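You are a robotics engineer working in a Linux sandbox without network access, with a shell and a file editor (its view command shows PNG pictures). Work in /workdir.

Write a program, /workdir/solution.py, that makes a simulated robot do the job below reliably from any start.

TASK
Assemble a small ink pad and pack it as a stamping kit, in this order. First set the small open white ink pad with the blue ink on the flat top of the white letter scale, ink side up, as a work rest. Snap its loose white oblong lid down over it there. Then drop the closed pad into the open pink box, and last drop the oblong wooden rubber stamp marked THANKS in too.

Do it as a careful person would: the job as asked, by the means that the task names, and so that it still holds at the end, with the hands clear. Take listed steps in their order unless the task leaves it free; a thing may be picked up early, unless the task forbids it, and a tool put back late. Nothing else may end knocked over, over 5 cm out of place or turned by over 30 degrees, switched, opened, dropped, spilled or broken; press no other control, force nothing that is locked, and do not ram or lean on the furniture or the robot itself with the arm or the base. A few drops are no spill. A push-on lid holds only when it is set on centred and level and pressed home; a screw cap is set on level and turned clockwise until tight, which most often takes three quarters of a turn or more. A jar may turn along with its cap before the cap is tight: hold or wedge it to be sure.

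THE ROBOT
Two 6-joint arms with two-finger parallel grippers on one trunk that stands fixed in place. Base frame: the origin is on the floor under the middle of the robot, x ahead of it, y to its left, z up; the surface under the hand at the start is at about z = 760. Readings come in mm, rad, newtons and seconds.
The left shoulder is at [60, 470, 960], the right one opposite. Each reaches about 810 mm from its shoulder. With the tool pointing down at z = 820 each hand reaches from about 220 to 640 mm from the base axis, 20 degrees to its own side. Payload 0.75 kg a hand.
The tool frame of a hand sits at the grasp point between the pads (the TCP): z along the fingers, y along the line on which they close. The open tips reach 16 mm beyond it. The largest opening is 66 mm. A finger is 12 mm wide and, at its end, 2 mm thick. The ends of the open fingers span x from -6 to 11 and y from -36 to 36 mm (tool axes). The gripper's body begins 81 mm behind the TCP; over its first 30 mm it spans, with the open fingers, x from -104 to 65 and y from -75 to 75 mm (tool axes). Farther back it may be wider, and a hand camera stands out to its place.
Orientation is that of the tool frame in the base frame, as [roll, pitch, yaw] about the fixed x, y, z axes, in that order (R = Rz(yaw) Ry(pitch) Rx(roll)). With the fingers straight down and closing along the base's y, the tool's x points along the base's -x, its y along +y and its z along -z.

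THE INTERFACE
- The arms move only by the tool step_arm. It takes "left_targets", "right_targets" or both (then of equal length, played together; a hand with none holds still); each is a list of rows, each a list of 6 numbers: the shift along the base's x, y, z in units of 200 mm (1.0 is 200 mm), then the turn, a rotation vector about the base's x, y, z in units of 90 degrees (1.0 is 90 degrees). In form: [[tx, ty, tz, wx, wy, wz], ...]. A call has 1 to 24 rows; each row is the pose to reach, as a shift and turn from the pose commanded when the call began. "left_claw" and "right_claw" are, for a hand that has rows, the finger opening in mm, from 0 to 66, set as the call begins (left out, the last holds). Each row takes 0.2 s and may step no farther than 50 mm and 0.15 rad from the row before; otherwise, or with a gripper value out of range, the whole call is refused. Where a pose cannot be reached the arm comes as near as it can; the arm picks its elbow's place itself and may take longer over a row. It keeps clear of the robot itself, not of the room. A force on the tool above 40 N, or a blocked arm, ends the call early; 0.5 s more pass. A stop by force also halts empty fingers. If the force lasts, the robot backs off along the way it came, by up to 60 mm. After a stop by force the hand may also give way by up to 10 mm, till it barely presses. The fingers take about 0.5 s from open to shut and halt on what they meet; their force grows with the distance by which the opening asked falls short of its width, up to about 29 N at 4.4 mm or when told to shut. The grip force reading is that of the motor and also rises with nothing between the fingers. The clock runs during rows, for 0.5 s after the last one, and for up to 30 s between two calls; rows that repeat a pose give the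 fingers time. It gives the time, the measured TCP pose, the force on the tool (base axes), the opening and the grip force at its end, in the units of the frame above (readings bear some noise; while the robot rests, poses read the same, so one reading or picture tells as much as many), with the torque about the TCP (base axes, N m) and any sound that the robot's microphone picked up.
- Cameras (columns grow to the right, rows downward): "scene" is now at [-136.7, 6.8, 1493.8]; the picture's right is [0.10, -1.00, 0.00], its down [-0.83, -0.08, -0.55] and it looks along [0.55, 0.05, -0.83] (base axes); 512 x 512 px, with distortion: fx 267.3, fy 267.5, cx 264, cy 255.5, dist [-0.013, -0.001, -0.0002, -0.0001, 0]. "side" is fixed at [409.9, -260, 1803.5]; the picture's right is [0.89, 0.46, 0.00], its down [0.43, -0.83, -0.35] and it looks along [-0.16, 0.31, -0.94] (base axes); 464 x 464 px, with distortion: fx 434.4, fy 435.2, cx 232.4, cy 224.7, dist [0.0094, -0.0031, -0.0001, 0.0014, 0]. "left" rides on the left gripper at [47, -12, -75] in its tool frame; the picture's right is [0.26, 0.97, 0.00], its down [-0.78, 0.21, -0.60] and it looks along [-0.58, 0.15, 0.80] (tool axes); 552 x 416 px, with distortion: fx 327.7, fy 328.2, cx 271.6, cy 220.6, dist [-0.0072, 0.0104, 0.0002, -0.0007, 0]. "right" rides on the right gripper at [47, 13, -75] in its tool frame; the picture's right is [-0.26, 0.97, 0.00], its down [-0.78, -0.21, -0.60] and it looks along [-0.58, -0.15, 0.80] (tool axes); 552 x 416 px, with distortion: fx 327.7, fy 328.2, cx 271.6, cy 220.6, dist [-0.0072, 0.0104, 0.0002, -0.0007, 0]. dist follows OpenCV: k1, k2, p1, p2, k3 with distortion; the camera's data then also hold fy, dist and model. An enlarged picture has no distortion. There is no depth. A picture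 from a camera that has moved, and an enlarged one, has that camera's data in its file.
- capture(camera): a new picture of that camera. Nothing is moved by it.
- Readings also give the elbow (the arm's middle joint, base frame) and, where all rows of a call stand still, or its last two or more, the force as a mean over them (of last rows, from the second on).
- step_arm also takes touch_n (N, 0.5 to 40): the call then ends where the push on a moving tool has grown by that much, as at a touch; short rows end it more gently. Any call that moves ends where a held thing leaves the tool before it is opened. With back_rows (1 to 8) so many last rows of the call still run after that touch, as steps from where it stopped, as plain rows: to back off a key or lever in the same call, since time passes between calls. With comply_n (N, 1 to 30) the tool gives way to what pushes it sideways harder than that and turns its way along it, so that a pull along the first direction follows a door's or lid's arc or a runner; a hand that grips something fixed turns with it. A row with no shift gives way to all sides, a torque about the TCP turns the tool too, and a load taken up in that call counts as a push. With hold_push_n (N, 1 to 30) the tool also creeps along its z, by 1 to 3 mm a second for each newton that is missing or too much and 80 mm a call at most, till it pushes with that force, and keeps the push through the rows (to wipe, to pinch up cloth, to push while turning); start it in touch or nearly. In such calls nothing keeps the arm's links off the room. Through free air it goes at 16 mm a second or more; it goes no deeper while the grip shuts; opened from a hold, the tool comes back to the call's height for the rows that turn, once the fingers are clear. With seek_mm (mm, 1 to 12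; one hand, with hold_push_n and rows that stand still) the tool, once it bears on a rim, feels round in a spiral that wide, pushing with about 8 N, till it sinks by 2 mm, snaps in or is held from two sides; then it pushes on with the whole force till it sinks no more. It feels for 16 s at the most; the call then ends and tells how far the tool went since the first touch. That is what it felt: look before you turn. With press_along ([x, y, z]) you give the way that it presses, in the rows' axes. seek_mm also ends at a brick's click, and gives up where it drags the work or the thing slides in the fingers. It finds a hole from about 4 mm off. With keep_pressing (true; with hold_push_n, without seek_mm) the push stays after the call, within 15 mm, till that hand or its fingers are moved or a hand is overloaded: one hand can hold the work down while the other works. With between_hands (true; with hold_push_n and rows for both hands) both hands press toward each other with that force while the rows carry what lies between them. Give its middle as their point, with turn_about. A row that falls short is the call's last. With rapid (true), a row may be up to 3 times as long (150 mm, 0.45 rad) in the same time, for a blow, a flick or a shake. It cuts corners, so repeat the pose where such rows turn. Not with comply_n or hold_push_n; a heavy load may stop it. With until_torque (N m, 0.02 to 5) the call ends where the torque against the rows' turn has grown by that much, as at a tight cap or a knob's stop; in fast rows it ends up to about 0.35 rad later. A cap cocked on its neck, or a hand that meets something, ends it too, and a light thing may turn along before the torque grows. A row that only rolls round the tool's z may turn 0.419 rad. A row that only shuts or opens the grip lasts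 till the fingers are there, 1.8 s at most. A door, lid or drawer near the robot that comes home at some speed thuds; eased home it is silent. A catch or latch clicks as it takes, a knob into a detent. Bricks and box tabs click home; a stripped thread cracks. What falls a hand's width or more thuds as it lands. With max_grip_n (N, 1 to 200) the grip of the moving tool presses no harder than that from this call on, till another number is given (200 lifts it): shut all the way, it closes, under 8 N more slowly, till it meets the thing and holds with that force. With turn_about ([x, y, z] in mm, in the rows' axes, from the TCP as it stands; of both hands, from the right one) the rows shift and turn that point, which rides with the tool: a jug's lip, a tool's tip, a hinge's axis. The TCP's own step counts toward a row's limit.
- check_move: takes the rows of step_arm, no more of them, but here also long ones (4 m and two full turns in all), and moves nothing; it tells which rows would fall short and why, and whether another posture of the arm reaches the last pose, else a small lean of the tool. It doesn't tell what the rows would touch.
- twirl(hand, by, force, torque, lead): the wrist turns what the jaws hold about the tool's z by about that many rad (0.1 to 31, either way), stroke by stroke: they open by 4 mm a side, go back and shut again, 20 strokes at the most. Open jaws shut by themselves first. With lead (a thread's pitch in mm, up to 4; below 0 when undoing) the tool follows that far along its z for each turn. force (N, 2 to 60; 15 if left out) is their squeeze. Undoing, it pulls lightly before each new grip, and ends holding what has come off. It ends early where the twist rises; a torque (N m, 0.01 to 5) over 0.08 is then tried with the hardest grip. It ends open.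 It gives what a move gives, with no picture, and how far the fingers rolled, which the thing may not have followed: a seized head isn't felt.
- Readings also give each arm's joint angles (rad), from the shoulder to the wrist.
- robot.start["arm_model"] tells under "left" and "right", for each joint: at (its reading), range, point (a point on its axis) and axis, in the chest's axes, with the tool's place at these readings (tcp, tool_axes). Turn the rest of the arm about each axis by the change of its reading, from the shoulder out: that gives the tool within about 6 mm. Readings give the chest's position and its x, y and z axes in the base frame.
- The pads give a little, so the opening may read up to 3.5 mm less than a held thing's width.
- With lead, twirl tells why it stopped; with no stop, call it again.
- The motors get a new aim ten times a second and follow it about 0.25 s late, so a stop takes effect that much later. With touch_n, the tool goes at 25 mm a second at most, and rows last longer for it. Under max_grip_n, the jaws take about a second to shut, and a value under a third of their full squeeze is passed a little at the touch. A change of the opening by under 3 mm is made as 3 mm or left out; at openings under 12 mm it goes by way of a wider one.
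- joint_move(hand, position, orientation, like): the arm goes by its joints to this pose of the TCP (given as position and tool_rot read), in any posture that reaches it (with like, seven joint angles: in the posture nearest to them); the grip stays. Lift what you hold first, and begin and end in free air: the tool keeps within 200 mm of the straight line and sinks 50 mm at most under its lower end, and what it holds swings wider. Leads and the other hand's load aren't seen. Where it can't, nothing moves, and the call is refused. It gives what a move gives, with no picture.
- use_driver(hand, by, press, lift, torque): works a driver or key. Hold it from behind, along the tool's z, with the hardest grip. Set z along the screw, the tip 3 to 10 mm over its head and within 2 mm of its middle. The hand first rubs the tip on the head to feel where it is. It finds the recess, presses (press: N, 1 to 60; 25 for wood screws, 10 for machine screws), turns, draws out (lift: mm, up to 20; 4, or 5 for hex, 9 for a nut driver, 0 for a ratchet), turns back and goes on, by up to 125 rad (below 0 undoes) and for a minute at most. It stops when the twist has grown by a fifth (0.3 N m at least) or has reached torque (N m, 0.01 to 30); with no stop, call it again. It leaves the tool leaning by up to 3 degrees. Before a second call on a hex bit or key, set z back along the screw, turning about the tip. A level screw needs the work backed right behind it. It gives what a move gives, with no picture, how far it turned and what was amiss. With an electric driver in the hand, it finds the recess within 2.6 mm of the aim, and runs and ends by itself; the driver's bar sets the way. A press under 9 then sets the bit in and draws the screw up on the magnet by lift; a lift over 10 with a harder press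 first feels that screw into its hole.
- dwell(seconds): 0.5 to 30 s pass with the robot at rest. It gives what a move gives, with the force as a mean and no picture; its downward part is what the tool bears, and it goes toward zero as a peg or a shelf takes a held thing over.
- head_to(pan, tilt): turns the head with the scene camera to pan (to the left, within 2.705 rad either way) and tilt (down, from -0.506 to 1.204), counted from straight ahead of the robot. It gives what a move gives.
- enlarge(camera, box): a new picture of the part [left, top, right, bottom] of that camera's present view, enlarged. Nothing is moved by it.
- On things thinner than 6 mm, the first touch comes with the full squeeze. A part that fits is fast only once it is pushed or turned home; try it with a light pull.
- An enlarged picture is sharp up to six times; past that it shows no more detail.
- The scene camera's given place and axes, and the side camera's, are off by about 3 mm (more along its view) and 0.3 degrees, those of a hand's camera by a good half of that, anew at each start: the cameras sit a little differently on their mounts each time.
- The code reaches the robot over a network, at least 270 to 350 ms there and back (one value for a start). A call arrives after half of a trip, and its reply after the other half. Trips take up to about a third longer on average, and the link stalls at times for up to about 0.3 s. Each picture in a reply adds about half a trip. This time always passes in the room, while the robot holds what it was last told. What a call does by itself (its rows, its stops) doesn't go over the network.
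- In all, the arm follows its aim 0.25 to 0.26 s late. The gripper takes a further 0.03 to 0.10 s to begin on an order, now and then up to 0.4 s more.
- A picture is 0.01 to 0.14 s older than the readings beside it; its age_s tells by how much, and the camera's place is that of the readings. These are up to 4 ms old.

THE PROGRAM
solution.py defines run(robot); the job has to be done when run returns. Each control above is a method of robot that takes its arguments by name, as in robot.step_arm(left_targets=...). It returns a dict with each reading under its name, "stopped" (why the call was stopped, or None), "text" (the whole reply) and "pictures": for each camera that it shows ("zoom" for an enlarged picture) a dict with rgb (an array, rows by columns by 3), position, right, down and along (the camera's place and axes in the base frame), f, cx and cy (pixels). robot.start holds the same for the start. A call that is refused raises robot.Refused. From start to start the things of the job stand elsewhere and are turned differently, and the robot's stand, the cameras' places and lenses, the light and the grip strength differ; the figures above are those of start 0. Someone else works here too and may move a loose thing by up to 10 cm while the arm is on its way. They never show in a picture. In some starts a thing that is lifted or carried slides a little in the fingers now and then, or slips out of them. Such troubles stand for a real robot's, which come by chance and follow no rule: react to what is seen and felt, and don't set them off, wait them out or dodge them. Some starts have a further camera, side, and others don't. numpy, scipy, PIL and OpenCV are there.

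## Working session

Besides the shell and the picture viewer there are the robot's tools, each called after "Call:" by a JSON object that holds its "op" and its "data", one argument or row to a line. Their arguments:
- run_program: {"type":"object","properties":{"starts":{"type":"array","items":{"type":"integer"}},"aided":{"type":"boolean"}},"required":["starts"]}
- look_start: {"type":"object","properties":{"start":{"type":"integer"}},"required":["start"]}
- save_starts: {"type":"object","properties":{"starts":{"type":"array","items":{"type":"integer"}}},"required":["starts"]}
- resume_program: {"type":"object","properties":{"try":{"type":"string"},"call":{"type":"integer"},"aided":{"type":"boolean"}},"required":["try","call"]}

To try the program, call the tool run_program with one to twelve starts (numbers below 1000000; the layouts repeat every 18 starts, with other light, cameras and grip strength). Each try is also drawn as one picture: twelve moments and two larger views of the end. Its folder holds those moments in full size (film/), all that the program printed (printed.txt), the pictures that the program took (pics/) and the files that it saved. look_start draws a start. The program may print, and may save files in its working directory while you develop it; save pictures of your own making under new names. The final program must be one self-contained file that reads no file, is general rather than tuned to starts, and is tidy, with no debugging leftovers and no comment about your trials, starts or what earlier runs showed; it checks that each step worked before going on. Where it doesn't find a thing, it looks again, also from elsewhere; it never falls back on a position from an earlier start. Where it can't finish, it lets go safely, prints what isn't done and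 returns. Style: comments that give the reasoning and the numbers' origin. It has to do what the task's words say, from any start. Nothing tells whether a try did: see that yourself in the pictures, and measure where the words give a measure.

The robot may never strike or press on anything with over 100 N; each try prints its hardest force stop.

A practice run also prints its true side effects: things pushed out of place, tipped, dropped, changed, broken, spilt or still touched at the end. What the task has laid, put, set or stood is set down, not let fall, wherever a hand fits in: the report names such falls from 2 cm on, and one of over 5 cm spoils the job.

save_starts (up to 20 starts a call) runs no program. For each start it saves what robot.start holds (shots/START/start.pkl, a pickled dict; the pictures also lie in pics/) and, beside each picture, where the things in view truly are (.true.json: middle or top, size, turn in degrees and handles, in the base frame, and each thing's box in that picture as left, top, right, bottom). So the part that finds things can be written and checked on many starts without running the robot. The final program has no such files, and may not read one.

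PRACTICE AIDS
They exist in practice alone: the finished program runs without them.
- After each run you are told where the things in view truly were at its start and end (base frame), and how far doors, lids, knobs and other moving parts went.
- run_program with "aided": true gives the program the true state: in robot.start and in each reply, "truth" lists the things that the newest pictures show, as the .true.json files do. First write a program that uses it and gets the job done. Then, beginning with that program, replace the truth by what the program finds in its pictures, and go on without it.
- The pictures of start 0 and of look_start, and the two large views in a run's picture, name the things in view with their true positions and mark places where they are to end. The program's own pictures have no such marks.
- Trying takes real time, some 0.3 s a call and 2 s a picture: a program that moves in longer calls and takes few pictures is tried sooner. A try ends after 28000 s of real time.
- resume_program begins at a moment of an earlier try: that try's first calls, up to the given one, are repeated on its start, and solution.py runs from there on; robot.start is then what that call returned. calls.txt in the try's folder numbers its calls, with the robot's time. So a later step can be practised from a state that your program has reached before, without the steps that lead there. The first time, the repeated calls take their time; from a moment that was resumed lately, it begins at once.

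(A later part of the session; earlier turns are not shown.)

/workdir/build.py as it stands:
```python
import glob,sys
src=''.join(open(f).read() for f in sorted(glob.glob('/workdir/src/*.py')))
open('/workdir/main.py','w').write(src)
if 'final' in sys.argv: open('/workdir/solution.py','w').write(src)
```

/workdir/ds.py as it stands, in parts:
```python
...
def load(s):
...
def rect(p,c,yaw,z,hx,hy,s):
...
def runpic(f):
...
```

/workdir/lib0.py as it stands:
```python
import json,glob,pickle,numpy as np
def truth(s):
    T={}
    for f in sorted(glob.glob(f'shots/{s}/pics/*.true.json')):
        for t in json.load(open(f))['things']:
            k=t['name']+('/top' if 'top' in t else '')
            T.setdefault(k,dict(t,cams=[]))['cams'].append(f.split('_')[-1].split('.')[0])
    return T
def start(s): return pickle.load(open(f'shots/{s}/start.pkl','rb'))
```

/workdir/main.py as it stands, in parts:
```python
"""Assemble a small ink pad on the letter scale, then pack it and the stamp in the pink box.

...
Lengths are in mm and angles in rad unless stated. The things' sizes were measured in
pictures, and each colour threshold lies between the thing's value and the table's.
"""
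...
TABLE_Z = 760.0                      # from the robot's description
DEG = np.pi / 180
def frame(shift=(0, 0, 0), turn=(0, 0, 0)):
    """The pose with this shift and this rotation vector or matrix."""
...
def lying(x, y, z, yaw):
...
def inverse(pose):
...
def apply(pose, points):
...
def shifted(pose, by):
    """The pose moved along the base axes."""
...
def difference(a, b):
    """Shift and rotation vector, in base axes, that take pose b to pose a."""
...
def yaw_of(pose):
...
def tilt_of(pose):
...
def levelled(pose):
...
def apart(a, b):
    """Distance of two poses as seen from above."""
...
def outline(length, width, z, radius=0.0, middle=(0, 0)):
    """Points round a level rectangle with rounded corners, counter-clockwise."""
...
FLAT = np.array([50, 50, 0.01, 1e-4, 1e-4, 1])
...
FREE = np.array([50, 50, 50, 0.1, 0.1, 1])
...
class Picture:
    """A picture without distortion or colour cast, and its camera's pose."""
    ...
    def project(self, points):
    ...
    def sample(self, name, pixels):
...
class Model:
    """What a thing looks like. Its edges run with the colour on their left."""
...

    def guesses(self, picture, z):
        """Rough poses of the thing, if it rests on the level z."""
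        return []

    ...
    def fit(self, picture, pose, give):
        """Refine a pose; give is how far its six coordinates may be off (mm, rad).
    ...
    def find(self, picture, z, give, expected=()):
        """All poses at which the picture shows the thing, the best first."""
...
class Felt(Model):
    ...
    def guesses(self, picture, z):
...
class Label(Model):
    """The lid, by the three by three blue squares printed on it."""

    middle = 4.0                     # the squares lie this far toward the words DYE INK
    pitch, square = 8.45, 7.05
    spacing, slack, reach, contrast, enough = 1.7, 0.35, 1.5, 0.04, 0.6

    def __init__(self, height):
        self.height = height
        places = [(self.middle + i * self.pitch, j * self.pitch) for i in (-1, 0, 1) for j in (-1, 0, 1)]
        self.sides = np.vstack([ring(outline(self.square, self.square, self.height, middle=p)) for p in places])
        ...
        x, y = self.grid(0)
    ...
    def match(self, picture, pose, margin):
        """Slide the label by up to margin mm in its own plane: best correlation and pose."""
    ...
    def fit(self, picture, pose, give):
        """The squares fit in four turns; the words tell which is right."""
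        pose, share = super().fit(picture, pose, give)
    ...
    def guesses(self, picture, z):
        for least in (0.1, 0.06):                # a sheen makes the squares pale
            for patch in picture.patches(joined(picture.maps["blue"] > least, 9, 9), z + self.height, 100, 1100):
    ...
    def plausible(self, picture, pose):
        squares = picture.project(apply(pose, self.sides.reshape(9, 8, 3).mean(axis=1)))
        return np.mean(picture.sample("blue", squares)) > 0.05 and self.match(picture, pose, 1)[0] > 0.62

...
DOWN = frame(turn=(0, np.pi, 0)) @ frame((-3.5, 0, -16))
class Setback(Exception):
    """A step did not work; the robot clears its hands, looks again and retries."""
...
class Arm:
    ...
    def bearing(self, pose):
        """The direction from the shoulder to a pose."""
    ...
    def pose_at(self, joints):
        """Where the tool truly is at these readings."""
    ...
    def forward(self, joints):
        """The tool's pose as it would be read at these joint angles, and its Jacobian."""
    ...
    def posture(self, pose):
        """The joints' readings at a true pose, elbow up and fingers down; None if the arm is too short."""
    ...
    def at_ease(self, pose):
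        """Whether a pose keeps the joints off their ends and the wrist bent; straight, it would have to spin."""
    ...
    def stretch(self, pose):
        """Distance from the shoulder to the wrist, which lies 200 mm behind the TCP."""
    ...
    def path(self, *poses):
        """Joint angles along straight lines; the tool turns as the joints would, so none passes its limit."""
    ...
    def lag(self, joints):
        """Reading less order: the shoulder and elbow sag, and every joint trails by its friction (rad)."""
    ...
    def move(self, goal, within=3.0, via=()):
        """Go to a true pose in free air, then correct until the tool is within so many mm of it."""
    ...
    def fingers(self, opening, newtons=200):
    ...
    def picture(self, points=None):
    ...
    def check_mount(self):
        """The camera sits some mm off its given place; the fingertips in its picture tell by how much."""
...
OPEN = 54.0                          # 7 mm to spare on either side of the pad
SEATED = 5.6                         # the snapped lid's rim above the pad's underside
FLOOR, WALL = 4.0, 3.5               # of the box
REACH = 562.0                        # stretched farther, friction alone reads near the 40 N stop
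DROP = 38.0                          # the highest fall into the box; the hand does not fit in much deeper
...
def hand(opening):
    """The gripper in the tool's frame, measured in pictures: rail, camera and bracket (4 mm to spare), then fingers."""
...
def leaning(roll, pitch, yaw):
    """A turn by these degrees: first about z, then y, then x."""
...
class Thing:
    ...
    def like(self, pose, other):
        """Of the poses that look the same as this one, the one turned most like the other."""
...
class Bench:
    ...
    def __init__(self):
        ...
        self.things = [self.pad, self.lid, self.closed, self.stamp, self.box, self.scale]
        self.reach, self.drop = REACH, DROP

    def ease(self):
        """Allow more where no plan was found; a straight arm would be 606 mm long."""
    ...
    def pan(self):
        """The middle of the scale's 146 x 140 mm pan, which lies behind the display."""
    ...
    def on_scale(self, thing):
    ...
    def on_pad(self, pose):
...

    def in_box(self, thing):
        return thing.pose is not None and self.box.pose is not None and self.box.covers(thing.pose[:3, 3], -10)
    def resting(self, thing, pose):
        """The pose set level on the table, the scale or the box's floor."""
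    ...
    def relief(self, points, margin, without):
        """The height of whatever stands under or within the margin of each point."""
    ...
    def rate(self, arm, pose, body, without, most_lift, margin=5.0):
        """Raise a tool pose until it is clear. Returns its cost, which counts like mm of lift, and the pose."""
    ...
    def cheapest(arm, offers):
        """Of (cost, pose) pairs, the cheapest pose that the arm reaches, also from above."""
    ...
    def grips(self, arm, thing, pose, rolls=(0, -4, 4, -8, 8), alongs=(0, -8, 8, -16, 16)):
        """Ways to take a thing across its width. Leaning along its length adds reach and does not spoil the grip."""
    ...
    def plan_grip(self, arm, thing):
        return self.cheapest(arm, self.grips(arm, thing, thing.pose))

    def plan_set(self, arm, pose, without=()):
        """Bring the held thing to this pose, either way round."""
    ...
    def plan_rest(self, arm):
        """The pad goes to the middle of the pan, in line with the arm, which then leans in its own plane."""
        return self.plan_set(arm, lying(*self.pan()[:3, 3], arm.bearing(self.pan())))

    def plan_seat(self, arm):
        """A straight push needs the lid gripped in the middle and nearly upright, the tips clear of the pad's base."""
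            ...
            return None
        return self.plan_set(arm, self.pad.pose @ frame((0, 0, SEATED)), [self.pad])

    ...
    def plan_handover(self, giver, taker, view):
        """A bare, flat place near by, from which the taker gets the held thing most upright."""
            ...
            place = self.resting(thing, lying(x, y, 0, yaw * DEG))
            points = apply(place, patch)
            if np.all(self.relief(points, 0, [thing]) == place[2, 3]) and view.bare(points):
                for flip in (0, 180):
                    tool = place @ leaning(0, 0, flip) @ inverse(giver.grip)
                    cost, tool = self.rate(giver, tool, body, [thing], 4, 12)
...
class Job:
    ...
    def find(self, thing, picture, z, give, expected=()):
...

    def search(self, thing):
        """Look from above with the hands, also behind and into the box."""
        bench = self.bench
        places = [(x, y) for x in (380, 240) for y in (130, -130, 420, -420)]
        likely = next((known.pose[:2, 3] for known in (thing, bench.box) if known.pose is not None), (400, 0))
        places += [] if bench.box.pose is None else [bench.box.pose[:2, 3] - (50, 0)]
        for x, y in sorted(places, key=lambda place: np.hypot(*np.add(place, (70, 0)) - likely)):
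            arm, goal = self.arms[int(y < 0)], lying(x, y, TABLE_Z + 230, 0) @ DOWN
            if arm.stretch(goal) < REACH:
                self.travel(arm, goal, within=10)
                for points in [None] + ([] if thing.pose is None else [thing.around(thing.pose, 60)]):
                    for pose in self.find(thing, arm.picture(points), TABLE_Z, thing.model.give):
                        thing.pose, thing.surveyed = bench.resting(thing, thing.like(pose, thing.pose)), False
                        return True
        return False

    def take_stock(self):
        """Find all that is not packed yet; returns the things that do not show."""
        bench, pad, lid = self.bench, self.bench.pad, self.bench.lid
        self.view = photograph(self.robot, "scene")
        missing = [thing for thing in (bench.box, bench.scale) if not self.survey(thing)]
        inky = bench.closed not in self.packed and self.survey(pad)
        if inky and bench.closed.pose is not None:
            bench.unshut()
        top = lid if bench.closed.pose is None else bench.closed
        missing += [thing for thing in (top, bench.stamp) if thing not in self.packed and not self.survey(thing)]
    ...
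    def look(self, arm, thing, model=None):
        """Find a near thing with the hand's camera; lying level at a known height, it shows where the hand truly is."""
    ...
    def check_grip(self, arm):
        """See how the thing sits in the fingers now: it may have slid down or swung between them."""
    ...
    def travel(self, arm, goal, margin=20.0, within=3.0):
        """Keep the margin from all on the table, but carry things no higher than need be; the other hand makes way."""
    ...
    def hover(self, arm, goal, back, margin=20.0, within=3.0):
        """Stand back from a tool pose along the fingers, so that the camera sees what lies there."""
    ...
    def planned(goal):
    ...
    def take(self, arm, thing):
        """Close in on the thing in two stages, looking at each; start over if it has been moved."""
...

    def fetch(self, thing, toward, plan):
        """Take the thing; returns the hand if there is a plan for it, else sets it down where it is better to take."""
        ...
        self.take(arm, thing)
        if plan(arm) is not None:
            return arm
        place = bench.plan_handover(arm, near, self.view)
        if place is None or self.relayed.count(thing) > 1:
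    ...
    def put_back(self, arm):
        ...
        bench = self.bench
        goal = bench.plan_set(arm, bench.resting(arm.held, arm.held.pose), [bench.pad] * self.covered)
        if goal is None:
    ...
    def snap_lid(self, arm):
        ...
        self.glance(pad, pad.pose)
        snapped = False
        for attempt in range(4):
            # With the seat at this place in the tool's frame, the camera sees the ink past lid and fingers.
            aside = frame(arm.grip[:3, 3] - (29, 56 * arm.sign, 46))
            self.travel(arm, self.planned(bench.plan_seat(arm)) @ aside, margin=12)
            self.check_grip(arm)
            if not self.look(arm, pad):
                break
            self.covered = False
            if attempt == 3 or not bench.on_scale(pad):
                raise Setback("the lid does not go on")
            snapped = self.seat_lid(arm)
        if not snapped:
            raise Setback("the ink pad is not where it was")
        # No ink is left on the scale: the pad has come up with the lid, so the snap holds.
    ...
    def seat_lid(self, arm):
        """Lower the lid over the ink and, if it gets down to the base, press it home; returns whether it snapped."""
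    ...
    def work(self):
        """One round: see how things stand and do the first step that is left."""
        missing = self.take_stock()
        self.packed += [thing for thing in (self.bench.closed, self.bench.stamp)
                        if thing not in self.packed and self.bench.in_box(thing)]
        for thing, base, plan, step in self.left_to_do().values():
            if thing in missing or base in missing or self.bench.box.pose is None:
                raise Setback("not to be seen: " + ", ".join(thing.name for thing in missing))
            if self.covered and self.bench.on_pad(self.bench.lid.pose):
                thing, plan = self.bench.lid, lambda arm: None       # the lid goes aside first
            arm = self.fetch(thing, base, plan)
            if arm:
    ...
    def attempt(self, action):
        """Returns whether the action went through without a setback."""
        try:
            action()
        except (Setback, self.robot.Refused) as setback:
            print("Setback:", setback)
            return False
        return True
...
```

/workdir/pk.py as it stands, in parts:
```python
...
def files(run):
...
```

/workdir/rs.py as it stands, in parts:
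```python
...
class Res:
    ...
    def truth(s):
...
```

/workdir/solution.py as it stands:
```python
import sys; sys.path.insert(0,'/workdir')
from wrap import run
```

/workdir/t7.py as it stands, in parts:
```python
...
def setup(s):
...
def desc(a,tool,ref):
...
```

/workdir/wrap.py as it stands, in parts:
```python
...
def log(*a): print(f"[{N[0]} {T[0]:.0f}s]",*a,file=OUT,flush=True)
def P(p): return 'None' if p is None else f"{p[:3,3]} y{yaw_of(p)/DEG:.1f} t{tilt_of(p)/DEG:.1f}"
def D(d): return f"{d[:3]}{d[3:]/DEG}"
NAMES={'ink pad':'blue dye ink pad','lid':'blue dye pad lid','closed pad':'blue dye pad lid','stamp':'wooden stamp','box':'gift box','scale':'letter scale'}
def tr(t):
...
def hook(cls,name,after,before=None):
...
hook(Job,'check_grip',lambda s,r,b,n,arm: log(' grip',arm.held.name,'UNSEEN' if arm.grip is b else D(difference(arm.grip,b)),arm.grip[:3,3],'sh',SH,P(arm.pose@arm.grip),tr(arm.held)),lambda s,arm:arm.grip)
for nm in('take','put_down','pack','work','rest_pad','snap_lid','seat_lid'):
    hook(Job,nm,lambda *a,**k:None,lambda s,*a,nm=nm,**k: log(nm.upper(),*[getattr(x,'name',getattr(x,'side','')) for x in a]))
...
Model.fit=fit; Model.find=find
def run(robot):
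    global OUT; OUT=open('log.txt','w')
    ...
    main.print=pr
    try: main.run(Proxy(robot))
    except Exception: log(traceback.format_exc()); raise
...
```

View /workdir/pics/a.png

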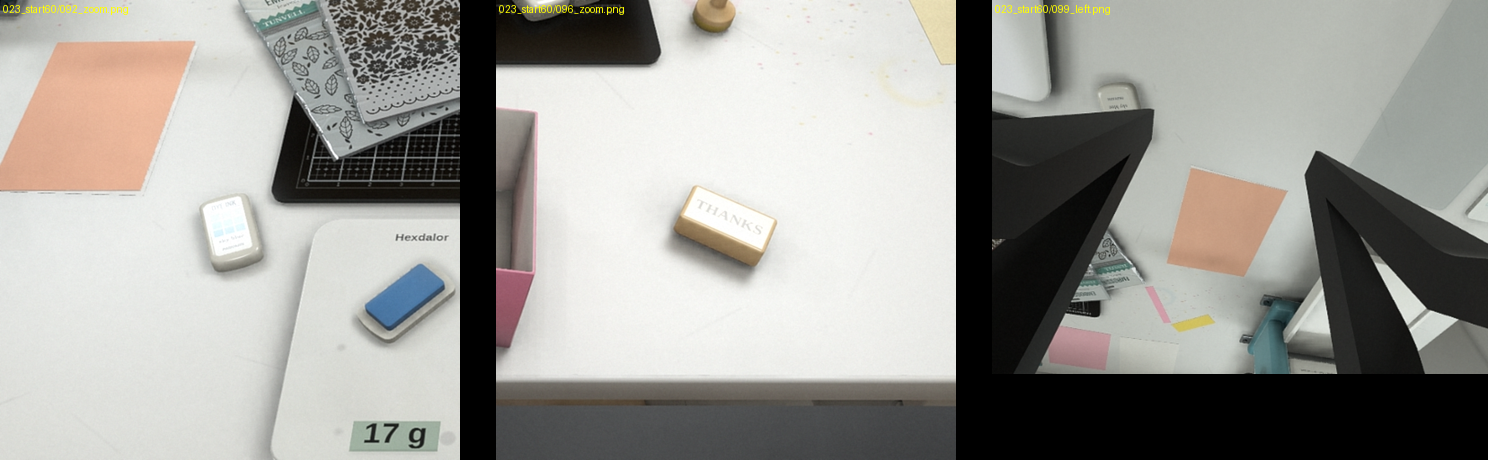

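```bash
cd /workdir && export OMP_NUM_THREADS=1 && python3 - <<'E'
def sub(f,a,b):
    s=open(f).read(); assert s.count(a)==1,(f,a,s.count(a)); open(f,'w').write(s.replace(a,b))
def between(f,a,b,new):
    s=open(f).read(); i=s.index(a); k=s.index(b,i); open(f,'w').write(s[:i]+new+s[k:])
v,c,d,j=('src/'+n+'.py' for n in('b_vision','c_arm','d_bench','e_job'))
sub(v,"1.7, 0.35, 1.5, 0.04, 0.6","1.7, 0.35, 1.5, 0.015, 0.6")
between(v,'''        """The squares fit in four turns''',"    def guesses(self, picture, z):",'''        """The squares also fit when turned or a row off; the whole print tells which way is right."""
        pose, middle = super().fit(picture, pose, give)[0], frame((self.middle, 0, 0))
        ways = [pose @ middle @ lying(i * self.pitch, j * self.pitch, 0, k * np.pi / 2) @ inverse(middle)
                for i, j in itertools.product((0, -1, 1), repeat=2) for k in range(4)]
        return super().fit(picture, max(ways, key=lambda pose: self.match(picture, pose, 1)[0]), give)

''')
sub(v,"for least in (0.1, 0.06):  ","for least in (0.1, 0.05):  ")
sub(v,'''        squares = picture.project(apply(pose, self.sides.reshape(9, 8, 3).mean(axis=1)))
        return np.mean(picture.sample("blue", squares)) > 0.05 and''','''        """The other pads' lids bear the same print in other colours."""
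        squares = picture.project(apply(pose, self.sides.reshape(9, 8, 3).mean(axis=1)))
        return np.mean(picture.sample("blue", squares)) > 0.02 and''')
sub(d,'''        self.reach, self.drop = REACH, DROP
''','''        self.reach, self.drop = REACH, DROP
        self.failed = []             # tool poses of grips that came to nothing
''')
sub(d,'''        return self.cheapest(arm, self.grips(arm, thing, thing.pose))
''','''        """What has failed is not repeated: from another side there may be less glare or more room."""
        def repeats(tool):
            return sum(apart(tool, other) < 25 and np.linalg.norm(difference(tool, other)[3:]) < 12 * DEG
                       for other in self.failed)

        offers = self.grips(arm, thing, thing.pose)
        return self.cheapest(arm, [(cost + 30 * repeats(tool), tool) for cost, tool in offers])
''')
between(d,"    def plan_seat(self, arm):","        return self.plan_set(arm, self.pad.pose @",'''    def plan_seat(self, arm, slack=0.0):
        """A straight push needs the lid gripped in the middle and nearly upright, the tips clear of the pad's base."""
        tips = inverse(arm.grip) @ inverse(DOWN)
        if max(tilt_of(tips) / DEG - 20, abs(tips[0, 3]) - 7, 0.8 + 5 * tilt_of(tips) - tips[2, 3]) > slack:
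            return None
''')
between(j,"    def search(self, thing):","    def take_stock(self):",'''    def search(self, thing):
        """Look with the hands: closely where the thing was, then from above, also behind and into the box."""
        bench, thing.surveyed = self.bench, False
        arm, goal = (None, None) if thing.pose is None or thing.tips is None else self.first_grip(thing, thing)
        if arm:
            arm.fingers(OPEN)
            self.hover(arm, goal, 70, within=6)
            if self.look(arm, thing):
                return True
            bench.failed.append(goal)
        # From 230 mm up, the fingers leave the table in view from 25 mm behind to 110 mm ahead of them.
        places = [(x, y) for x in (230, 330, 430) for y in (130, -130, 420, -420)]
        places += [] if bench.box.pose is None else [bench.box.pose[:2, 3] - (50, 0)]
        likely = next((known.pose[:2, 3] for known in (thing, bench.box) if known.pose is not None), (400, 0))
        for x, y in sorted(places, key=lambda place: np.hypot(*np.add(place, (50, 0)) - likely)):
            arm, goal = self.arms[int(y < 0)], lying(x, y, TABLE_Z + 230, 0) @ DOWN
            if arm.stretch(goal) < REACH and arm.at_ease(goal):
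                self.travel(arm, goal, within=10)
                for points in (None, outline(150, 300, TABLE_Z, middle=(x + 50, y))):
                    for pose in self.find(thing, arm.picture(points), TABLE_Z, thing.model.give):
                        thing.pose = bench.resting(thing, thing.like(pose, thing.pose))
                        return True
        return False

''')
between(j,"    def fetch(self, thing, toward, plan):","        if plan(arm) is not None:",'''    def by_distance(self, thing):
        return sorted(self.arms, key=lambda arm: np.hypot(*(arm.shoulder - thing.pose[:3, 3])[:2]))

    def first_grip(self, thing, toward):
        """An arm that gets at the thing, if possible the one nearer to where it is to go, and its grip."""
        for arm in self.by_distance(toward):
            goal = self.bench.plan_grip(arm, thing)
            if goal is not None:
                return arm, goal
        return None, None

    def fetch(self, thing, toward, plan):
        """Take the thing; returns the hand if there is a plan for it, else sets it down where it is better to take."""
        bench = self.bench
        arm, goal = self.first_grip(thing, toward)
        if arm is None:
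            bench.ease()
            raise Setback(f"no hand gets at the {thing.name}")
        try:
            self.take(arm, thing)
        except Setback:
            bench.failed.append(goal)
            raise
''')
sub(j,"bench.plan_handover(arm, near, self.view)","bench.plan_handover(arm, self.by_distance(toward)[0], self.view)")
sub(j,"[bench.pad] * self.covered)","[bench.pad] if self.covered else [])")
between(j,"        snapped = False\n        for attempt","            snapped = self.seat_lid(arm)",'''        # With the seat at this place in the tool's frame, the camera sees the ink past lid and fingers.
        aside = self.planned(bench.plan_seat(arm)) @ frame(arm.grip[:3, 3] - (29, 56 * arm.sign, 46))
        snapped = False
        for tries in range(4):
            self.travel(arm, aside, margin=12)
            self.check_grip(arm)
            if not self.look(arm, pad):
                break
            self.covered = False
            if tries == 3 or not bench.on_scale(pad) or bench.plan_seat(arm, slack=5) is None:
                raise Setback("the lid does not go on")
''')
sub(j,'''        """Returns whether the action went through without a setback."""
        try:
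            action()
        except (Setback, self.robot.Refused) as setback:
            print("Setback:", setback)
''','''        """Returns whether the action went through. Whatever stops it, the hands must still be cleared afterwards."""
        try:
            action()
        except Exception as setback:
            print(f"{type(setback).__name__}: {setback}")
''')
E
python3 build.py; awk 'length>120{print FILENAME":"FNR":"$0}' src/*.py
cat > /tmp/t12.py <<'E'
import sys,pickle,time; sys.path.insert(0,'/workdir')
from main import *
import ds,pk
np.set_printoptions(precision=1,suppress=True,linewidth=200)
L=Label(12)
for run,call,g in (('021_start40',80,lying(481.6,278.5,760,-60*DEG)),('021_start44',76,lying(482.8,320,760,19.8*DEG)),('023_start60',74,lying(482,319,760,20.4*DEG))):
    p=Picture(ds.runpic(pk.files(run)[call])); t=time.time()
    print(run,[(q[:2,3],round(yaw_of(q)/DEG)) for q in L.find(p,760,FLAT,[g])],[round(L.fit(p,g,FLAT)[1],2)],time.time()-t)
R=pickle.load(open('/tmp/rect.pkl','rb')); R=[r for r in R if r['m']>.8 and r['share']>.9][::4]
rng=np.random.default_rng(0); D=[]
for r in R:
    p=Picture(ds.runpic(r['f'])); g=r['pose']@lying(*rng.normal(0,3,2),0,rng.normal(0,.03))
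    f=L.find(p,r['pose'][2,3],FLAT if r['head'] else FREE,[g])
    D.append(np.abs(difference(f[0],r['pose']))/np.repeat([1,DEG],3) if f else np.full(6,999))
    if D[-1].max()>2: print(r['f'][-35:],D[-1],len(f))
print(len(D),np.percentile(D,[50,90],axis=0))
E
python3 /tmp/t12.py
```

```text
021_start40 [(array([488. , 275.8]), -59), (array([488. , 275.8]), -59), (array([488. , 275.8]), -59)] [np.float64(0.92)] 1.0995807647705078
021_start44 [(array([483.5, 321.4]), 21), (array([483.5, 321.4]), 21), (array([483.5, 321.4]), 21)] [np.float64(0.89)] 1.2374155521392822
023_start60 [(array([477.9, 317.1]), 21)] [np.float64(0.69)] 0.689063310623169
77 [[0.  0.  0.  0.  0.  0. ]
 [0.  0.  0.  0.1 0.1 0.1]]
```

```bash
cd /workdir && export OMP_NUM_THREADS=1 && cat > fuzz.py <<'E'
"offline logic test: ideal arms and eyes that fail at random. usage: fuzz.py first count rate"
import sys,copy,traceback,time,collections; sys.path.insert(0,'/workdir')
import main,lib0
from main import *
first,count,RATE=int(sys.argv[1]),int(sys.argv[2]),float(sys.argv[3]); VERB=len(sys.argv)>4
class W: pass
def chance(p): return W.rng.random()<p*RATE
def drop(n,pose):
    p=levelled(pose); z=760
    for b,h,s in(('scale',18,(110,85)),('box',4,(65,65))):
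        if np.all(np.abs(apply(inverse(W.P[b]),p[:3,3])[:2])<s): z=760+h
    if n=='lid' and not W.snap and apart(p,W.P['pad'])<20: z=W.P['pad'][2,3]+7
    if n=='lid' and W.snap: z+=SEATED
    p[2,3]=z; put(n,p)
def put(n,p):
    W.P[n]=p
    if W.snap and n=='lid': W.P['pad']=p@frame((0,0,-SEATED))
def ev(*a): W.ev.append(' '.join(map(str,a)))
def send(a,orders,**o):
    a.parked=False; stop=None; h=W.hand[a.side]
    if len(orders)>3:
        if h and chance(.04): stop='slip'
        elif chance(.005): stop='force'
        if stop: orders=orders[:W.rng.integers(1,len(orders))]
        if not h and chance(.02):
            n=W.rng.choice(['pad','lid','stamp','box']); n='lid' if n=='pad' and W.snap else n
            p=shifted(W.P[n],(*W.rng.uniform(-60,60,2),0))@lying(0,0,0,W.rng.normal(0,.3))
            inbox=apart(W.P[n],W.P['box'])<70 and n!='box'
            others=[m for m in W.P if m!=n and not(W.snap and m=='pad')]
            if not inbox and not any(x and x[0]==n for x in W.hand.values()) and 260<p[0,3]<500 and (n!='box' or all(apart(W.P[m],W.P['box'])>70 for m in others)) and all(apart(p,W.P[m])>(n=='box')*70+{'box':125,'scale':150}.get(m,75) for m in others):
                (put if n=='box' else drop)(n,p); ev('moved',n)
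    a.order=orders[-1]; pressing=len(orders)<=3 and sys._getframe(1).f_code.co_name=='press'
    if sys._getframe(1).f_code.co_name=='follow': a.joints=a.order+a.lag(a.order)-a.trail[a.way,np.arange(6)]
    a.read=a.forward(a.joints)[0]; a.reply={'text':'','stopped':stop}
    if h:
        if len(orders)>3 and chance(.03): W.hand[a.side]=h=(h[0],frame((0,0,2))@h[1]); ev('slide')
        put(h[0],a.read@h[1])
    if pressing and h and h[0]=='lid' and not W.snap and apart(W.P['lid'],W.P['pad'])<4 and not chance(.3):
        W.snap=True; put('lid',W.P['lid']); ev('snap')
        if not chance(.2): a.reply['text']='heard: snap'
    claw=o.get(a.side+'_claw')
    if stop=='slip' or (claw and h):
        drop(h[0],shifted(W.P[h[0]],(*W.rng.normal(0,5 if stop else .1,2),0))); W.hand[a.side]=None; a.opening=claw or 0.
        if stop and W.snap and h[0]=='lid' and chance(.3) and apart(W.P['lid'],W.P['box'])>150: W.snap=False; drop('pad',W.P['pad']); drop('lid',shifted(W.P['lid'],(0,60,0))); ev('popped')
    elif claw: a.opening=claw
    elif claw==0:
        a.opening=0.
        for n in('lid','pad','stamp'):
            if apart(W.P[n],a.read)<25 and not chance(.05): W.hand[a.side]=(n,inverse(a.read)@W.P[n]); a.opening=33. if n=='stamp' else 37.; break
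    if stop: ev(stop); raise Setback(stop)
def jump(a,goal): a.joints=a.order=a.posture(goal); a.read=a.forward(a.joints)[0]; a.parked=True
def photo(robot,camera,view=None,points=None):
    p=copy.copy(W.pic); p.cam=camera; p.pts=points; return p
def find(m,pic,z,give,expected=()):
    n={Felt:'pad',Label:'lid',Block:'stamp',Tumbled:'stamp',Carton:'box',Rim:'box',Panel:'scale'}.get(type(m))
    if n is None or chance(.08): return []
    p=W.P[n]
    if n=='pad' and apart(p,W.P['lid'])<20 and W.P['lid'][2,3]-p[2,3]<15: return []
    if pic.pts is not None and np.any(np.abs(p[:2,3]-pic.pts[:,:2].mean(0))>np.ptp(pic.pts[:,:2],axis=0)/2+30): return []
    if pic.cam=='scene' and n!='box' and apart(p,W.P['box'])<70: return []
    if pic.cam!='scene' and apart(p,pic.pose)>200: return []
    if n=='lid': p=p@frame((0,0,12-m.height))
    return [p]
def bare(s,p):
    c=W.P['scale'][0,3]; return p[:,0].min()>c-150 and p[:,0].max()<c+135 and not np.any(np.all(np.abs(apply(inverse(W.P['scale']),p)[:,:2]-(-92,0))<(20,85),axis=1))
Arm.send,Arm.jump,main.photograph,Model.find,Picture.bare=send,jump,photo,find,bare
_note=Arm.note; Arm.note=lambda a,r: r and _note(a,r)
def attempt(j,action):
    try: action()
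    except Setback as e: ev('SB',e); return False
    except Exception: W.bugs+=1; print(traceback.format_exc()[-900:]); return False
    return True
Job.attempt=attempt; main.print=lambda *a: ev(*a)
for seed in range(first,first+count):
    W.rng=np.random.default_rng(seed); s=seed%18; T=lib0.truth(s); W.ev=[]; W.snap=False; W.bugs=0; W.hand={'left':None,'right':None}
    W.P={k:lying(*T[n]['centre'][:2],760,(T[n]['yaw']+o)*DEG) for k,n,o in(('pad','blue dye ink pad',90),('lid','blue dye pad lid',90),('stamp','wooden stamp',0),('box','gift box',0),('scale','letter scale',90))}
    class R:
        start=lib0.start(s)
        def head_to(**k): pass
        def dwell(**k): pass
    W.pic=Picture(R.start['pictures']['scene']); t=time.time(); main.run(R)
    ok=W.snap and all(apart(W.P[n],W.P['box'])<60 and W.P[n][2,3]<775 for n in('lid','stamp'))
    print(seed,'ok' if ok else 'FAIL',W.ev[-1][:8],'bugs',W.bugs,len(W.ev),f'{time.time()-t:.0f}s','' if ok and not VERB else ' | '.join(e[:42] for e in W.ev)[:900],flush=True)
E
(timeout 560 python3 fuzz.py 0 100 1 > /tmp/f0.txt 2>&1 & timeout 560 python3 fuzz.py 100 100 1 > /tmp/f1.txt 2>&1; wait); cat /tmp/f0.txt /tmp/f1.txt | grep -c " ok Done"; cat /tmp/f0.txt /tmp/f1.txt | grep -v " ok Done. bugs 0" | head -40
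```

```text
46
0 FAIL Not done bugs 0 5 107s snap | force | SB force | moved stamp | Not done: set the ink pad on the scale; sn
11 FAIL Not done bugs 0 21 4s slip | SB slip | SB no hand gets at the lid | SB no hand gets at the lid | SB no hand gets at the lid | SB no hand gets at the lid | SB no hand gets at the lid | SB no hand gets at the lid | SB no hand gets at the lid | SB no hand gets at the lid | SB no hand gets at the lid | SB no hand gets at the lid | SB no hand gets at the lid | SB no hand gets at the lid | SB no hand gets at the lid | SB no hand gets at the lid | SB no hand gets at the lid | SB no hand gets at the lid | SB no hand gets at the lid | SB no hand gets at the lid | Not done: snap the lid on; drop the closed
21 FAIL Not done bugs 0 7 112s SB the fingers missed the lid | snap | SB the fingers missed the ink pad | SB the fingers missed the ink pad | slip | SB slip | Not done: set the ink pad on the scale; sn
105 FAIL Not done bugs 0 10 112s slide | snap | popped | slip | SB slip | slip | SB slip | force | SB force | Not done: set the ink pad on the scale; sn
109 FAIL Not done bugs 0 21 12s moved stamp | slip | SB slip | SB no hand gets at the lid | SB no hand gets at the lid | SB no hand gets at the lid | SB no hand gets at the lid | SB no hand gets at the lid | SB no hand gets at the lid | SB no hand gets at the lid | SB no hand gets at the lid | SB no hand gets at the lid | SB no hand gets at the lid | SB no hand gets at the lid | SB no hand gets at the lid | SB no hand gets at the lid | SB no hand gets at the lid | SB no hand gets at the lid | SB no hand gets at the lid | SB no hand gets at the lid | Not done: snap the lid on; drop the closed
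112 FAIL Not done bugs 0 21 15s slip | SB slip | SB no hand gets at the lid | SB no hand gets at the lid | SB no hand gets at the lid | SB no hand gets at the lid | SB no hand gets at the lid | SB no hand gets at the lid | SB no hand gets at the lid | SB no hand gets at the lid | SB no hand gets at the lid | SB no hand gets at the lid | SB no hand gets at the lid | SB no hand gets at the lid | SB no hand gets at the lid | SB no hand gets at the lid | SB no hand gets at the lid | SB no hand gets at the lid | SB no hand gets at the lid | SB no hand gets at the lid | Not done: snap the lid on; drop the closed
116 FAIL Not done bugs 0 21 12s slip | SB slip | SB no hand gets at the lid | SB no hand gets at the lid | SB no hand gets at the lid | SB no hand gets at the lid | SB no hand gets at the lid | SB no hand gets at the lid | SB no hand gets at the lid | SB no hand gets at the lid | SB no hand gets at the lid | SB no hand gets at the lid | SB no hand gets at the lid | SB no hand gets at the lid | SB no hand gets at the lid | SB no hand gets at the lid | SB no hand gets at the lid | SB no hand gets at the lid | SB no hand gets at the lid | SB no hand gets at the lid | Not done: snap the lid on; drop the closed
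```

```bash
cd /workdir && export OMP_NUM_THREADS=1 && python3 - <<'E'
s=open('fuzz.py').read()
s=s.replace("Job.attempt=attempt;","""_fetch=Job.fetch
def fetch(j,t,*a):
    if VERB: print('  fetch',t.name,'cov',j.covered,'snap',W.snap,{k:(*v[:3,3].round().astype(int).tolist(),round(yaw_of(v)/DEG)) for k,v in W.P.items() if k!='stamp'},W.ev[-1:]); W.n=getattr(W,'n',0)+1; W.n>int(sys.argv[4]) and sys.exit()
    return _fetch(j,t,*a)
Job.fetch=fetch
Job.attempt=attempt;""")
open('fuzz.py','w').write(s)
E
for s in "0 1 1 5" "21 1 1 8" "105 1 1 8"; do python3 fuzz.py $s | tail -3 | cut -c1-210; echo; done; for s in 11 109 112 116; do python3 fuzz.py $s 1 1 3 | tail -1| cut -c1-210; done
```

```text
  fetch ink pad cov False snap True {'pad': (280, 0, 760, -60), 'lid': (388, 170, 784, -42), 'box': (378, -95, 760, -136), 'scale': (370, 170, 760, 0)} ['snap']
  fetch ink pad cov False snap True {'pad': (300, 20, 760, -40), 'lid': (388, 170, 784, -42), 'box': (378, -95, 760, -136), 'scale': (370, 170, 760, 0)} ['snap']
  fetch ink pad cov False snap True {'pad': (300, 20, 760, -40), 'lid': (388, 170, 784, -42), 'box': (378, -95, 760, -136), 'scale': (370, 170, 760, 0)} ['snap']

  fetch ink pad cov False snap True {'pad': (320, 20, 760, 100), 'lid': (438, 170, 784, 142), 'box': (446, -120, 760, 85), 'scale': (420, 170, 760, 0)} ['snap']
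  fetch ink pad cov False snap True {'pad': (320, 20, 760, 100), 'lid': (438, 170, 784, 142), 'box': (446, -120, 760, 85), 'scale': (420, 170, 760, 0)} ['SB the fingers missed the ink pad']
  fetch ink pad cov False snap True {'pad': (320, 20, 760, -80), 'lid': (438, 170, 784, 142), 'box': (446, -120, 760, 85), 'scale': (420, 170, 760, 0)} ['SB the fingers missed the ink pad']

  fetch ink pad cov False snap False {'pad': (420, 320, 760, -20), 'lid': (420, 177, 778, -38), 'box': (356, -116, 760, -76), 'scale': (420, 170, 760, 0)} ['SB slip']
  fetch ink pad cov False snap False {'pad': (420, 320, 760, -20), 'lid': (420, 177, 778, -38), 'box': (356, -116, 760, -76), 'scale': (420, 170, 760, 0)} ['SB slip']
  fetch ink pad cov False snap False {'pad': (420, 320, 760, -20), 'lid': (420, 177, 778, -38), 'box': (356, -116, 760, -76), 'scale': (420, 170, 760, 0)} ['SB slip']

  fetch lid cov False snap False {'pad': (388, 170, 778, 138), 'lid': (444, 63, 760, -10), 'box': (388, -90, 760, 27), 'scale': (370, 170, 760, 0)} ['SB no hand gets at the lid']
  fetch lid cov False snap False {'pad': (388, 170, 778, -42), 'lid': (384, 148, 778, -42), 'box': (420, -128, 760, 177), 'scale': (370, 170, 760, 0)} ['SB slip']
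  fetch lid cov False snap False {'pad': (388, 120, 778, -47), 'lid': (445, 28, 760, 2), 'box': (420, -216, 760, 75), 'scale': (370, 120, 760, 0)} ['SB no hand gets at the lid']
  fetch lid cov False snap False {'pad': (388, 170, 778, -42), 'lid': (449, 265, 760, 16), 'box': (321, -55, 760, -94), 'scale': (370, 170, 760, 0)} ['SB no hand gets at the lid']
```

```bash
cd /workdir && for f in runs/0{1[3-9],2}*/log.txt; do grep -B3 "STOPPED.*left the tool" $f | grep -v PRINT | tr '\n' ' ' | sed 's/  */ /g; s/(left hand): the held thing left the tool; the commanded pose is now the measured one/\n/g; s/(right hand): the held thing left the tool; the commanded pose is now the measured one/\n/g' | sed "s|^|$(echo $f | cut -d/ -f2) |" | grep STOPPED | sed 's/\[[-0-9. ]*\]\[[-0-9. ]*\]//g; s/F \[[-0-9. ]*\]//g' | cut -c1-200; done; echo; grep -h "not where it was\|keeps moving" runs/0{19,2}*/printed.txt | cut -d' ' -f2- | sort | uniq -c
```

```text
018_start5 [139 222s] move r 1 [ 252.7 -239.1 804. ]   s304 [141 225s] lower 2 (4, 0)   [142 227s] fingers 0 32.9 32.9 [143 231s] STOPPED stopped in row 10 
019_start6 [30 49s] lower 2   [31 50s] fingers 0 37.8 33.4 [31 50s] REST_PAD left [32 56s] STOPPED stopped in row 23 
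021_start47 [28 34s] lower 2   [29 35s] fingers 0 37.8 32.7 [29 35s] REST_PAD left [30 39s] STOPPED stopped in row 9 
022_start52 [136 256s] lower 2   [137 259s] fingers 0 38.6 10.0 [137 259s] PACK left [138 263s] STOPPED stopped in row 7 
022_start52  -- [162 308s] lower 2   [163 311s] fingers 0 38.6 10.5 [163 311s] PACK left [164 314s] STOPPED stopped in row 8 
023_start57 [27 35s] lower 2   [28 37s] fingers 0 37.8 26.7 [28 37s] REST_PAD left [29 39s] STOPPED stopped in row 5 

      3 Setback: the stamp is not where it was
```

```bash
cd /workdir && export OMP_NUM_THREADS=1
python3 - <<'E'
def sub(f,a,b):
    s=open(f).read(); assert s.count(a)==1,(f,a,s.count(a)); open(f,'w').write(s.replace(a,b))
def between(f,a,b,new):
    s=open(f).read(); i=s.index(a); k=s.index(b,i); open(f,'w').write(s[:i]+new+s[k:])
v,c,d,j=('src/'+n+'.py' for n in('b_vision','c_arm','d_bench','e_job'))
sub(d,"SEATED = 5.6 ","NARROW = 14.0                        # both fingertips fit on a thing's top, whichever way it lies\nSEATED = 5.6 ")
sub(d,'''    def plan_set(self, arm, pose, without=()):''','''    def plan_touch(self, arm, thing):
        """Both fingertips on the middle of a thing's top."""
        top, body, offers = frame(apply(thing.pose, (0, 0, thing.size[2]))), hand(NARROW), []
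        for pitch, yaw in itertools.product(range(-45, 46, 15), range(0, 360, 20)):
            cost, tool = self.rate(arm, top @ leaning(0, 0, yaw) @ leaning(0, pitch, 0) @ DOWN, body, [thing], 1, 4)
            offers.append((cost + abs(pitch) / 2, tool))
        return self.cheapest(arm, offers)

    def plan_drag(self, arms, thing):
        """The shortest shift to a free spot where a hand gets at the thing, not toward the table's edge or the back."""
        x, y, z = thing.pose[:3, 3]
        for distance, angle in itertools.product((20, 35, 50, 70, 90), np.arange(0, 360, 30) * DEG):
            way = distance * np.array([np.cos(angle), np.sin(angle), 0])
            place = self.resting(thing, shifted(thing.pose, way))
            if min(x, 310) <= place[0, 3] <= max(x, 510) and place[2, 3] < z + 3:
                if np.all(self.relief(apply(place, thing.underside), 10, [thing]) == place[2, 3]):
                    if any(self.cheapest(arm, self.grips(arm, thing, place, [0], [0])) is not None for arm in arms):
                        return way
        return None

    def plan_set(self, arm, pose, without=()):''')
between(d,'''        """The pad goes to the middle of the pan''',"    def plan_seat(",'''        """The pad goes to the middle of the pan, if that is free, and in line with the arm, which leans in its own plane."""
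        for spot in ((0, 0, 0), (0, 35, 0), (0, -35, 0), (-35, 35, 0), (35, 35, 0)):
            goal = self.plan_set(arm, lying(*apply(self.pan(), spot), arm.bearing(self.pan())))
            if goal is not None:
                return goal
        return None

'''.replace("The pad goes to the middle of the pan, if that is free, and in line with the arm, which leans in its own plane.","The pad goes near the middle of the pan, in line with the arm, which then leans in its own plane."))
sub(j,'''    def fetch(self, thing, toward, plan):''','''    def draw_out(self, thing):
        """Where no grip fits, put the fingertips on top of the thing and draw it into the open."""
        bench = self.bench
        arm = next((arm for arm in self.by_distance(thing) if bench.plan_touch(arm, thing) is not None), self.arms[0])
        arm.fingers(OPEN)
        self.hover(arm, self.planned(bench.plan_touch(arm, thing)), 70, within=6)
        arm.check_mount()
        if not self.look(arm, thing):
            raise Setback(f"the {thing.name} is not where it was")
        if self.first_grip(thing, thing)[0] is None:
            goal, way = self.planned(bench.plan_touch(arm, thing)), self.planned(bench.plan_drag(self.arms, thing))
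            arm.fingers(NARROW)
            self.travel(arm, shifted(goal, (0, 0, 15)), margin=4, within=2)
            # The arm gives about 1.4 mm a newton downward, so this presses with some 5 N; sideways it trails by 15 mm.
            way *= 1 + 15 / np.linalg.norm(way)
            arm.follow(arm.path(*(shifted(goal, way * part - (0, 0, 7)) for part in np.linspace(-0.2, 1, 13).clip(0))))
            thing.pose = bench.resting(thing, shifted(thing.pose, difference(arm.pose, goal)[:3]))
            arm.move(shifted(arm.pose, (0, 0, 25)), within=10)

    def fetch(self, thing, toward, plan):''')
sub(j,'''        arm, goal = self.first_grip(thing, toward)
        if arm is None:
            bench.ease()
            raise Setback(f"no hand gets at the {thing.name}")
''','''        arm, goal = self.first_grip(thing, toward)
        if arm is None:
            bench.ease()
            if self.first_grip(thing, toward)[0] is None:
                self.draw_out(thing)
            arm, goal = self.first_grip(thing, toward)
        if arm is None:
            raise Setback(f"no hand gets at the {thing.name}")
''')
# wrapper: logging + practice-only drops
w=open('wrap.py').read()
w=w.replace("for nm in('take',","hook(Bench,'plan_drag',lambda s,r,b,n,a,t: log(' plan_drag',r))\nfor nm in('draw_out','put_back','take',")
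w=w.replace("def run(robot):",'''import os,json
def inject(robot):
    "practice only: let the held thing go at a chosen point of a carry (drops.json: [[thing, test on (p, gap to box, gap to scale)], ...] picked by the start's light)"
    if not os.path.exists('/workdir/drops.json'): return
    plans=json.load(open('/workdir/drops.json')); key=os.path.basename(os.getcwd()).split('start')[-1]
    todo=list(plans.get(key,plans.get('*',[]))); log('DROPS',key,todo); J=[]
    hook(Job,'__init__',lambda s,*a,**k: J.append(s))
    _follow=Arm.follow
    def follow(a,path):
        b=J[0].bench
        if todo and a.held and a.held.name==todo[0][0] and len(path)>3:
            fine=[p+(q-p)*k/5 for p,q in zip(path,path[1:]) for k in range(5)]
            for i,q in enumerate(fine[1:],1):
                p=a.pose_at(q)@a.grip; pts=apply(p,a.held.underside)
                gap=lambda t: 999 if t.pose is None else (np.abs(apply(inverse(t.pose),pts)[:,:2])-t.size[:2]/2).max(axis=1).min()
                if eval(todo[0][1],dict(z=p[2,3]-760,box=gap(b.box),scale=gap(b.scale),pad=gap(b.pad))):
                    _follow(a,path[:i//5+1]+[q,q]); log('INJECTED DROP',todo.pop(0),P(a.pose@a.grip))
                    a.fingers(OPEN); raise Setback('dropped on purpose')
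        return _follow(a,path)
    Arm.follow=follow
def run(robot):''').replace("    try: main.run(","    inject(robot)\n    try: main.run(")
open('wrap.py','w').write(w)
f=open('fuzz.py').read()
f=f.replace("    a.read=a.forward(a.joints)[0]; a.reply=","    before=a.read; a.read=a.forward(a.joints)[0]\n    if sys._getframe(2).f_code.co_name=='draw_out' and a.opening==NARROW and len(orders)>10:\n        for n in('lid','pad','stamp'):\n            if apart(W.P[n],before)<15: drop(n,shifted(W.P[n],difference(a.read,before)[:3])); ev('dragged',n); break\n    a.reply=")
f=f.replace("if apart(W.P[n],a.read)<25 and not chance(.05):","if apart(W.P[n],a.read)<25 and not(n=='pad' and W.snap) and not chance(.05):")
open('fuzz.py','w').write(f)
E
python3 build.py; awk 'length>120{print FILENAME":"FNR":"$0}' src/*.py; (for s in 11 109 0; do python3 fuzz.py $s 1 1 99 | tail -1; done & for s in 112 116 105; do python3 fuzz.py $s 1 1 99 | tail -1; done; wait) | cut -c1-330; head -3 runs/023_start65/log.txt; grep -c . runs/023_start65/log.txt; ls runs/023_start65
```

```text
112 FAIL Not done bugs 0 21 20s slip | SB slip | SB no hand gets to the place | SB no hand gets to the place | SB no hand gets to the place | SB no hand gets to the place | SB no hand gets to the place | SB no hand gets to the place | SB no hand gets to the place | SB no hand gets to the place | SB no hand gets to the place | SB
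11 ok Done. bugs 0 10 24s slip | SB slip | SB no hand gets to the place | dragged lid | snap | slip | SB slip | SB the closed pad is not where it was | slide | Done.
116 ok Done. bugs 0 6 14s slip | SB slip | dragged lid | slide | snap | Done.
109 ok Done. bugs 0 10 20s moved stamp | slip | SB slip | dragged lid | slip | SB slip | snap | slip | SB slip | Done.
105 FAIL Not done bugs 0 14 19s slide | snap | popped | slip | SB slip | slide | slip | SB slip | slip | SB slip | moved box | slide | slide | Not done: set the ink pad on the scale; sn
0 ok Done. bugs 0 3 11s snap | SB the fingers missed the closed pad | Done.
[3 6s] WORK
[6 6s]  glance box True [390.8 -86.5 760. ] y26.6 t0.0 TRUE [388.0, -90.0] z760.0 y27.0 t0
[8 6s]  glance scale True [374.3 172.7 760. ] y-0.7 t0.0 TRUE [370.0, 170.0] z760.0 y-90.0 t0
72
calls.txt
film
film.png
log.txt
pics
printed.txt
solution.py
```

```bash
cd /workdir && export OMP_NUM_THREADS=1 && python3 - <<'E'
def sub(f,a,b):
    s=open(f).read(); assert s.count(a)==1,(f,a,s.count(a)); open(f,'w').write(s.replace(a,b))
def between(f,a,b,new):
    s=open(f).read(); i=s.index(a); k=s.index(b,i); open(f,'w').write(s[:i]+new+s[k:])
v,c,d,j=('src/'+n+'.py' for n in('b_vision','c_arm','d_bench','e_job'))
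between(d,'''        """The pad goes near the middle of the pan''',"    def plan_seat(",'''        """The pad goes to the middle of the pan, in line with the arm, which then leans in its own plane."""
        return self.plan_set(arm, lying(*self.pan()[:3, 3], arm.bearing(self.pan())))

''')
sub(d,"    def in_box(self, thing):",'''    def blocks_pan(self, pose):
        return pose is not None and apart(pose, self.pan()) < 85

    def in_box(self, thing):''')
sub(d,'''            points = apply(place, patch)
''','''            points = apply(place, patch)
            if thing is self.lid and self.blocks_pan(place):
                continue
''')
sub(j,'''            if self.covered and self.bench.on_pad(self.bench.lid.pose):
                thing, plan = self.bench.lid, lambda arm: None       # the lid goes aside first
''','''            if (self.covered and bench.on_pad(lid.pose)) or (thing is bench.pad and bench.blocks_pan(lid.pose)):
                thing, plan = lid, lambda arm: None                  # the lid goes aside first
''')
sub(j,'''        missing = self.take_stock()
        self.packed += [thing for thing in (self.bench.closed, self.bench.stamp)
                        if thing not in self.packed and self.bench.in_box(thing)]
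''','''        bench, lid, missing = self.bench, self.bench.lid, self.take_stock()
        self.packed += [thing for thing in (bench.closed, bench.stamp)
                        if thing not in self.packed and bench.in_box(thing)]
''')
sub(j,"base in missing or self.bench.box.pose is None:","base in missing or bench.box.pose is None:")
E
python3 build.py; cat > /tmp/t13.py <<'E'
import sys; sys.path.insert(0,'/workdir')
from t7 import *
R,b,L,Rr=setup(4); b.pad.pose=lying(388,120,778,-47*DEG); b.lid.pose=lying(445,28,760,2*DEG); b.ease(); b.ease()
print(desc(L,b.plan_touch(L,b.lid),b.lid.pose),desc(Rr,b.plan_touch(Rr,b.lid),b.lid.pose),b.plan_drag([L,Rr],b.lid))
for y in (10,0,-10,-20):
    p=lying(445,y,760,2*DEG); print(y,[desc(a,b.cheapest(a,b.grips(a,b.lid,p,*k)),p) for a in (L,Rr) for k in ((),([0],[0]))])
E
python3 /tmp/t13.py
```

```text
NONE NONE [ -0. -35.   0.]
10 ['NONE', 'NONE', 'NONE', 'NONE']
0 ['l[0. 0. 8.] p-24 r-7 s581', 'NONE', 'r[ 0. -0.  7.] p-8 r-4 s579', 'NONE']
-10 ['l[0. 0. 3.] p-24 r-0 s569', 'l[0. 0. 3.] p-24 r-0 s569', 'r[0. 0. 3.] p-24 r-0 s547', 'r[0. 0. 3.] p-24 r-0 s547']
-20 ['l[0. 0. 3.] p-24 r-0 s577', 'l[0. 0. 3.] p-24 r-0 s577', 'r[0. 0. 3.] p-24 r-0 s539', 'r[0. 0. 3.] p-24 r-0 s539']
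```

```bash
cd /workdir && export OMP_NUM_THREADS=1 && sed -i 's/@ DOWN, body, \[thing\], 1, 4)/@ DOWN, body, [thing], 12, 4)/' src/d_bench.py && python3 build.py && python3 - <<'E'
w=open('wrap.py').read()
w=w.replace("key=os.path.basename(os.getcwd()).split('start')[-1]","key=str(int(next(t for t in robot.start['truth'] if t['name']=='gift box' and 'centre' in t)['centre'][0]))")
w=w.replace("picked by the start's light","keyed by the box's x")
open('wrap.py','w').write(w)
import json
json.dump({"420":[["lid","0<scale<8"],["stamp","z>90 and box<8"]],
           "407":[["ink pad","-25<scale<-15"],["closed pad","z>90 and box<8"]],
           "353":[["lid","pad<-12"],["stamp","z>90 and box<-12"]]},open('drops.json','w'))
E
cat > rep.py <<'E'
"rep.py RUN: compact view of recovery events"
import sys,re
for r in sys.argv[1:]:
    print('==',r); last=None
    for l in open(f'runs/{r}/log.txt'):
        if re.search('INJECT|PRINT|DRAW|plan_drag|SEARCH|PUT_BACK|STOPPED|Trace|look.*False|UNSEEN',l) or (last and re.search(r' look |TAKE',l)):
            last=re.search('INJECT|DRAW|plan_drag|SEARCH',l) or (last and 'TAKE' in l)
            l=re.sub(r'err .* sh ','sh ',l); l=re.sub(r' +',' ',l.strip()).replace('.0,',',').replace('.0 ',' ').replace('[ ','[')
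            print(l[:150])
E
```

```text
(no output)
```

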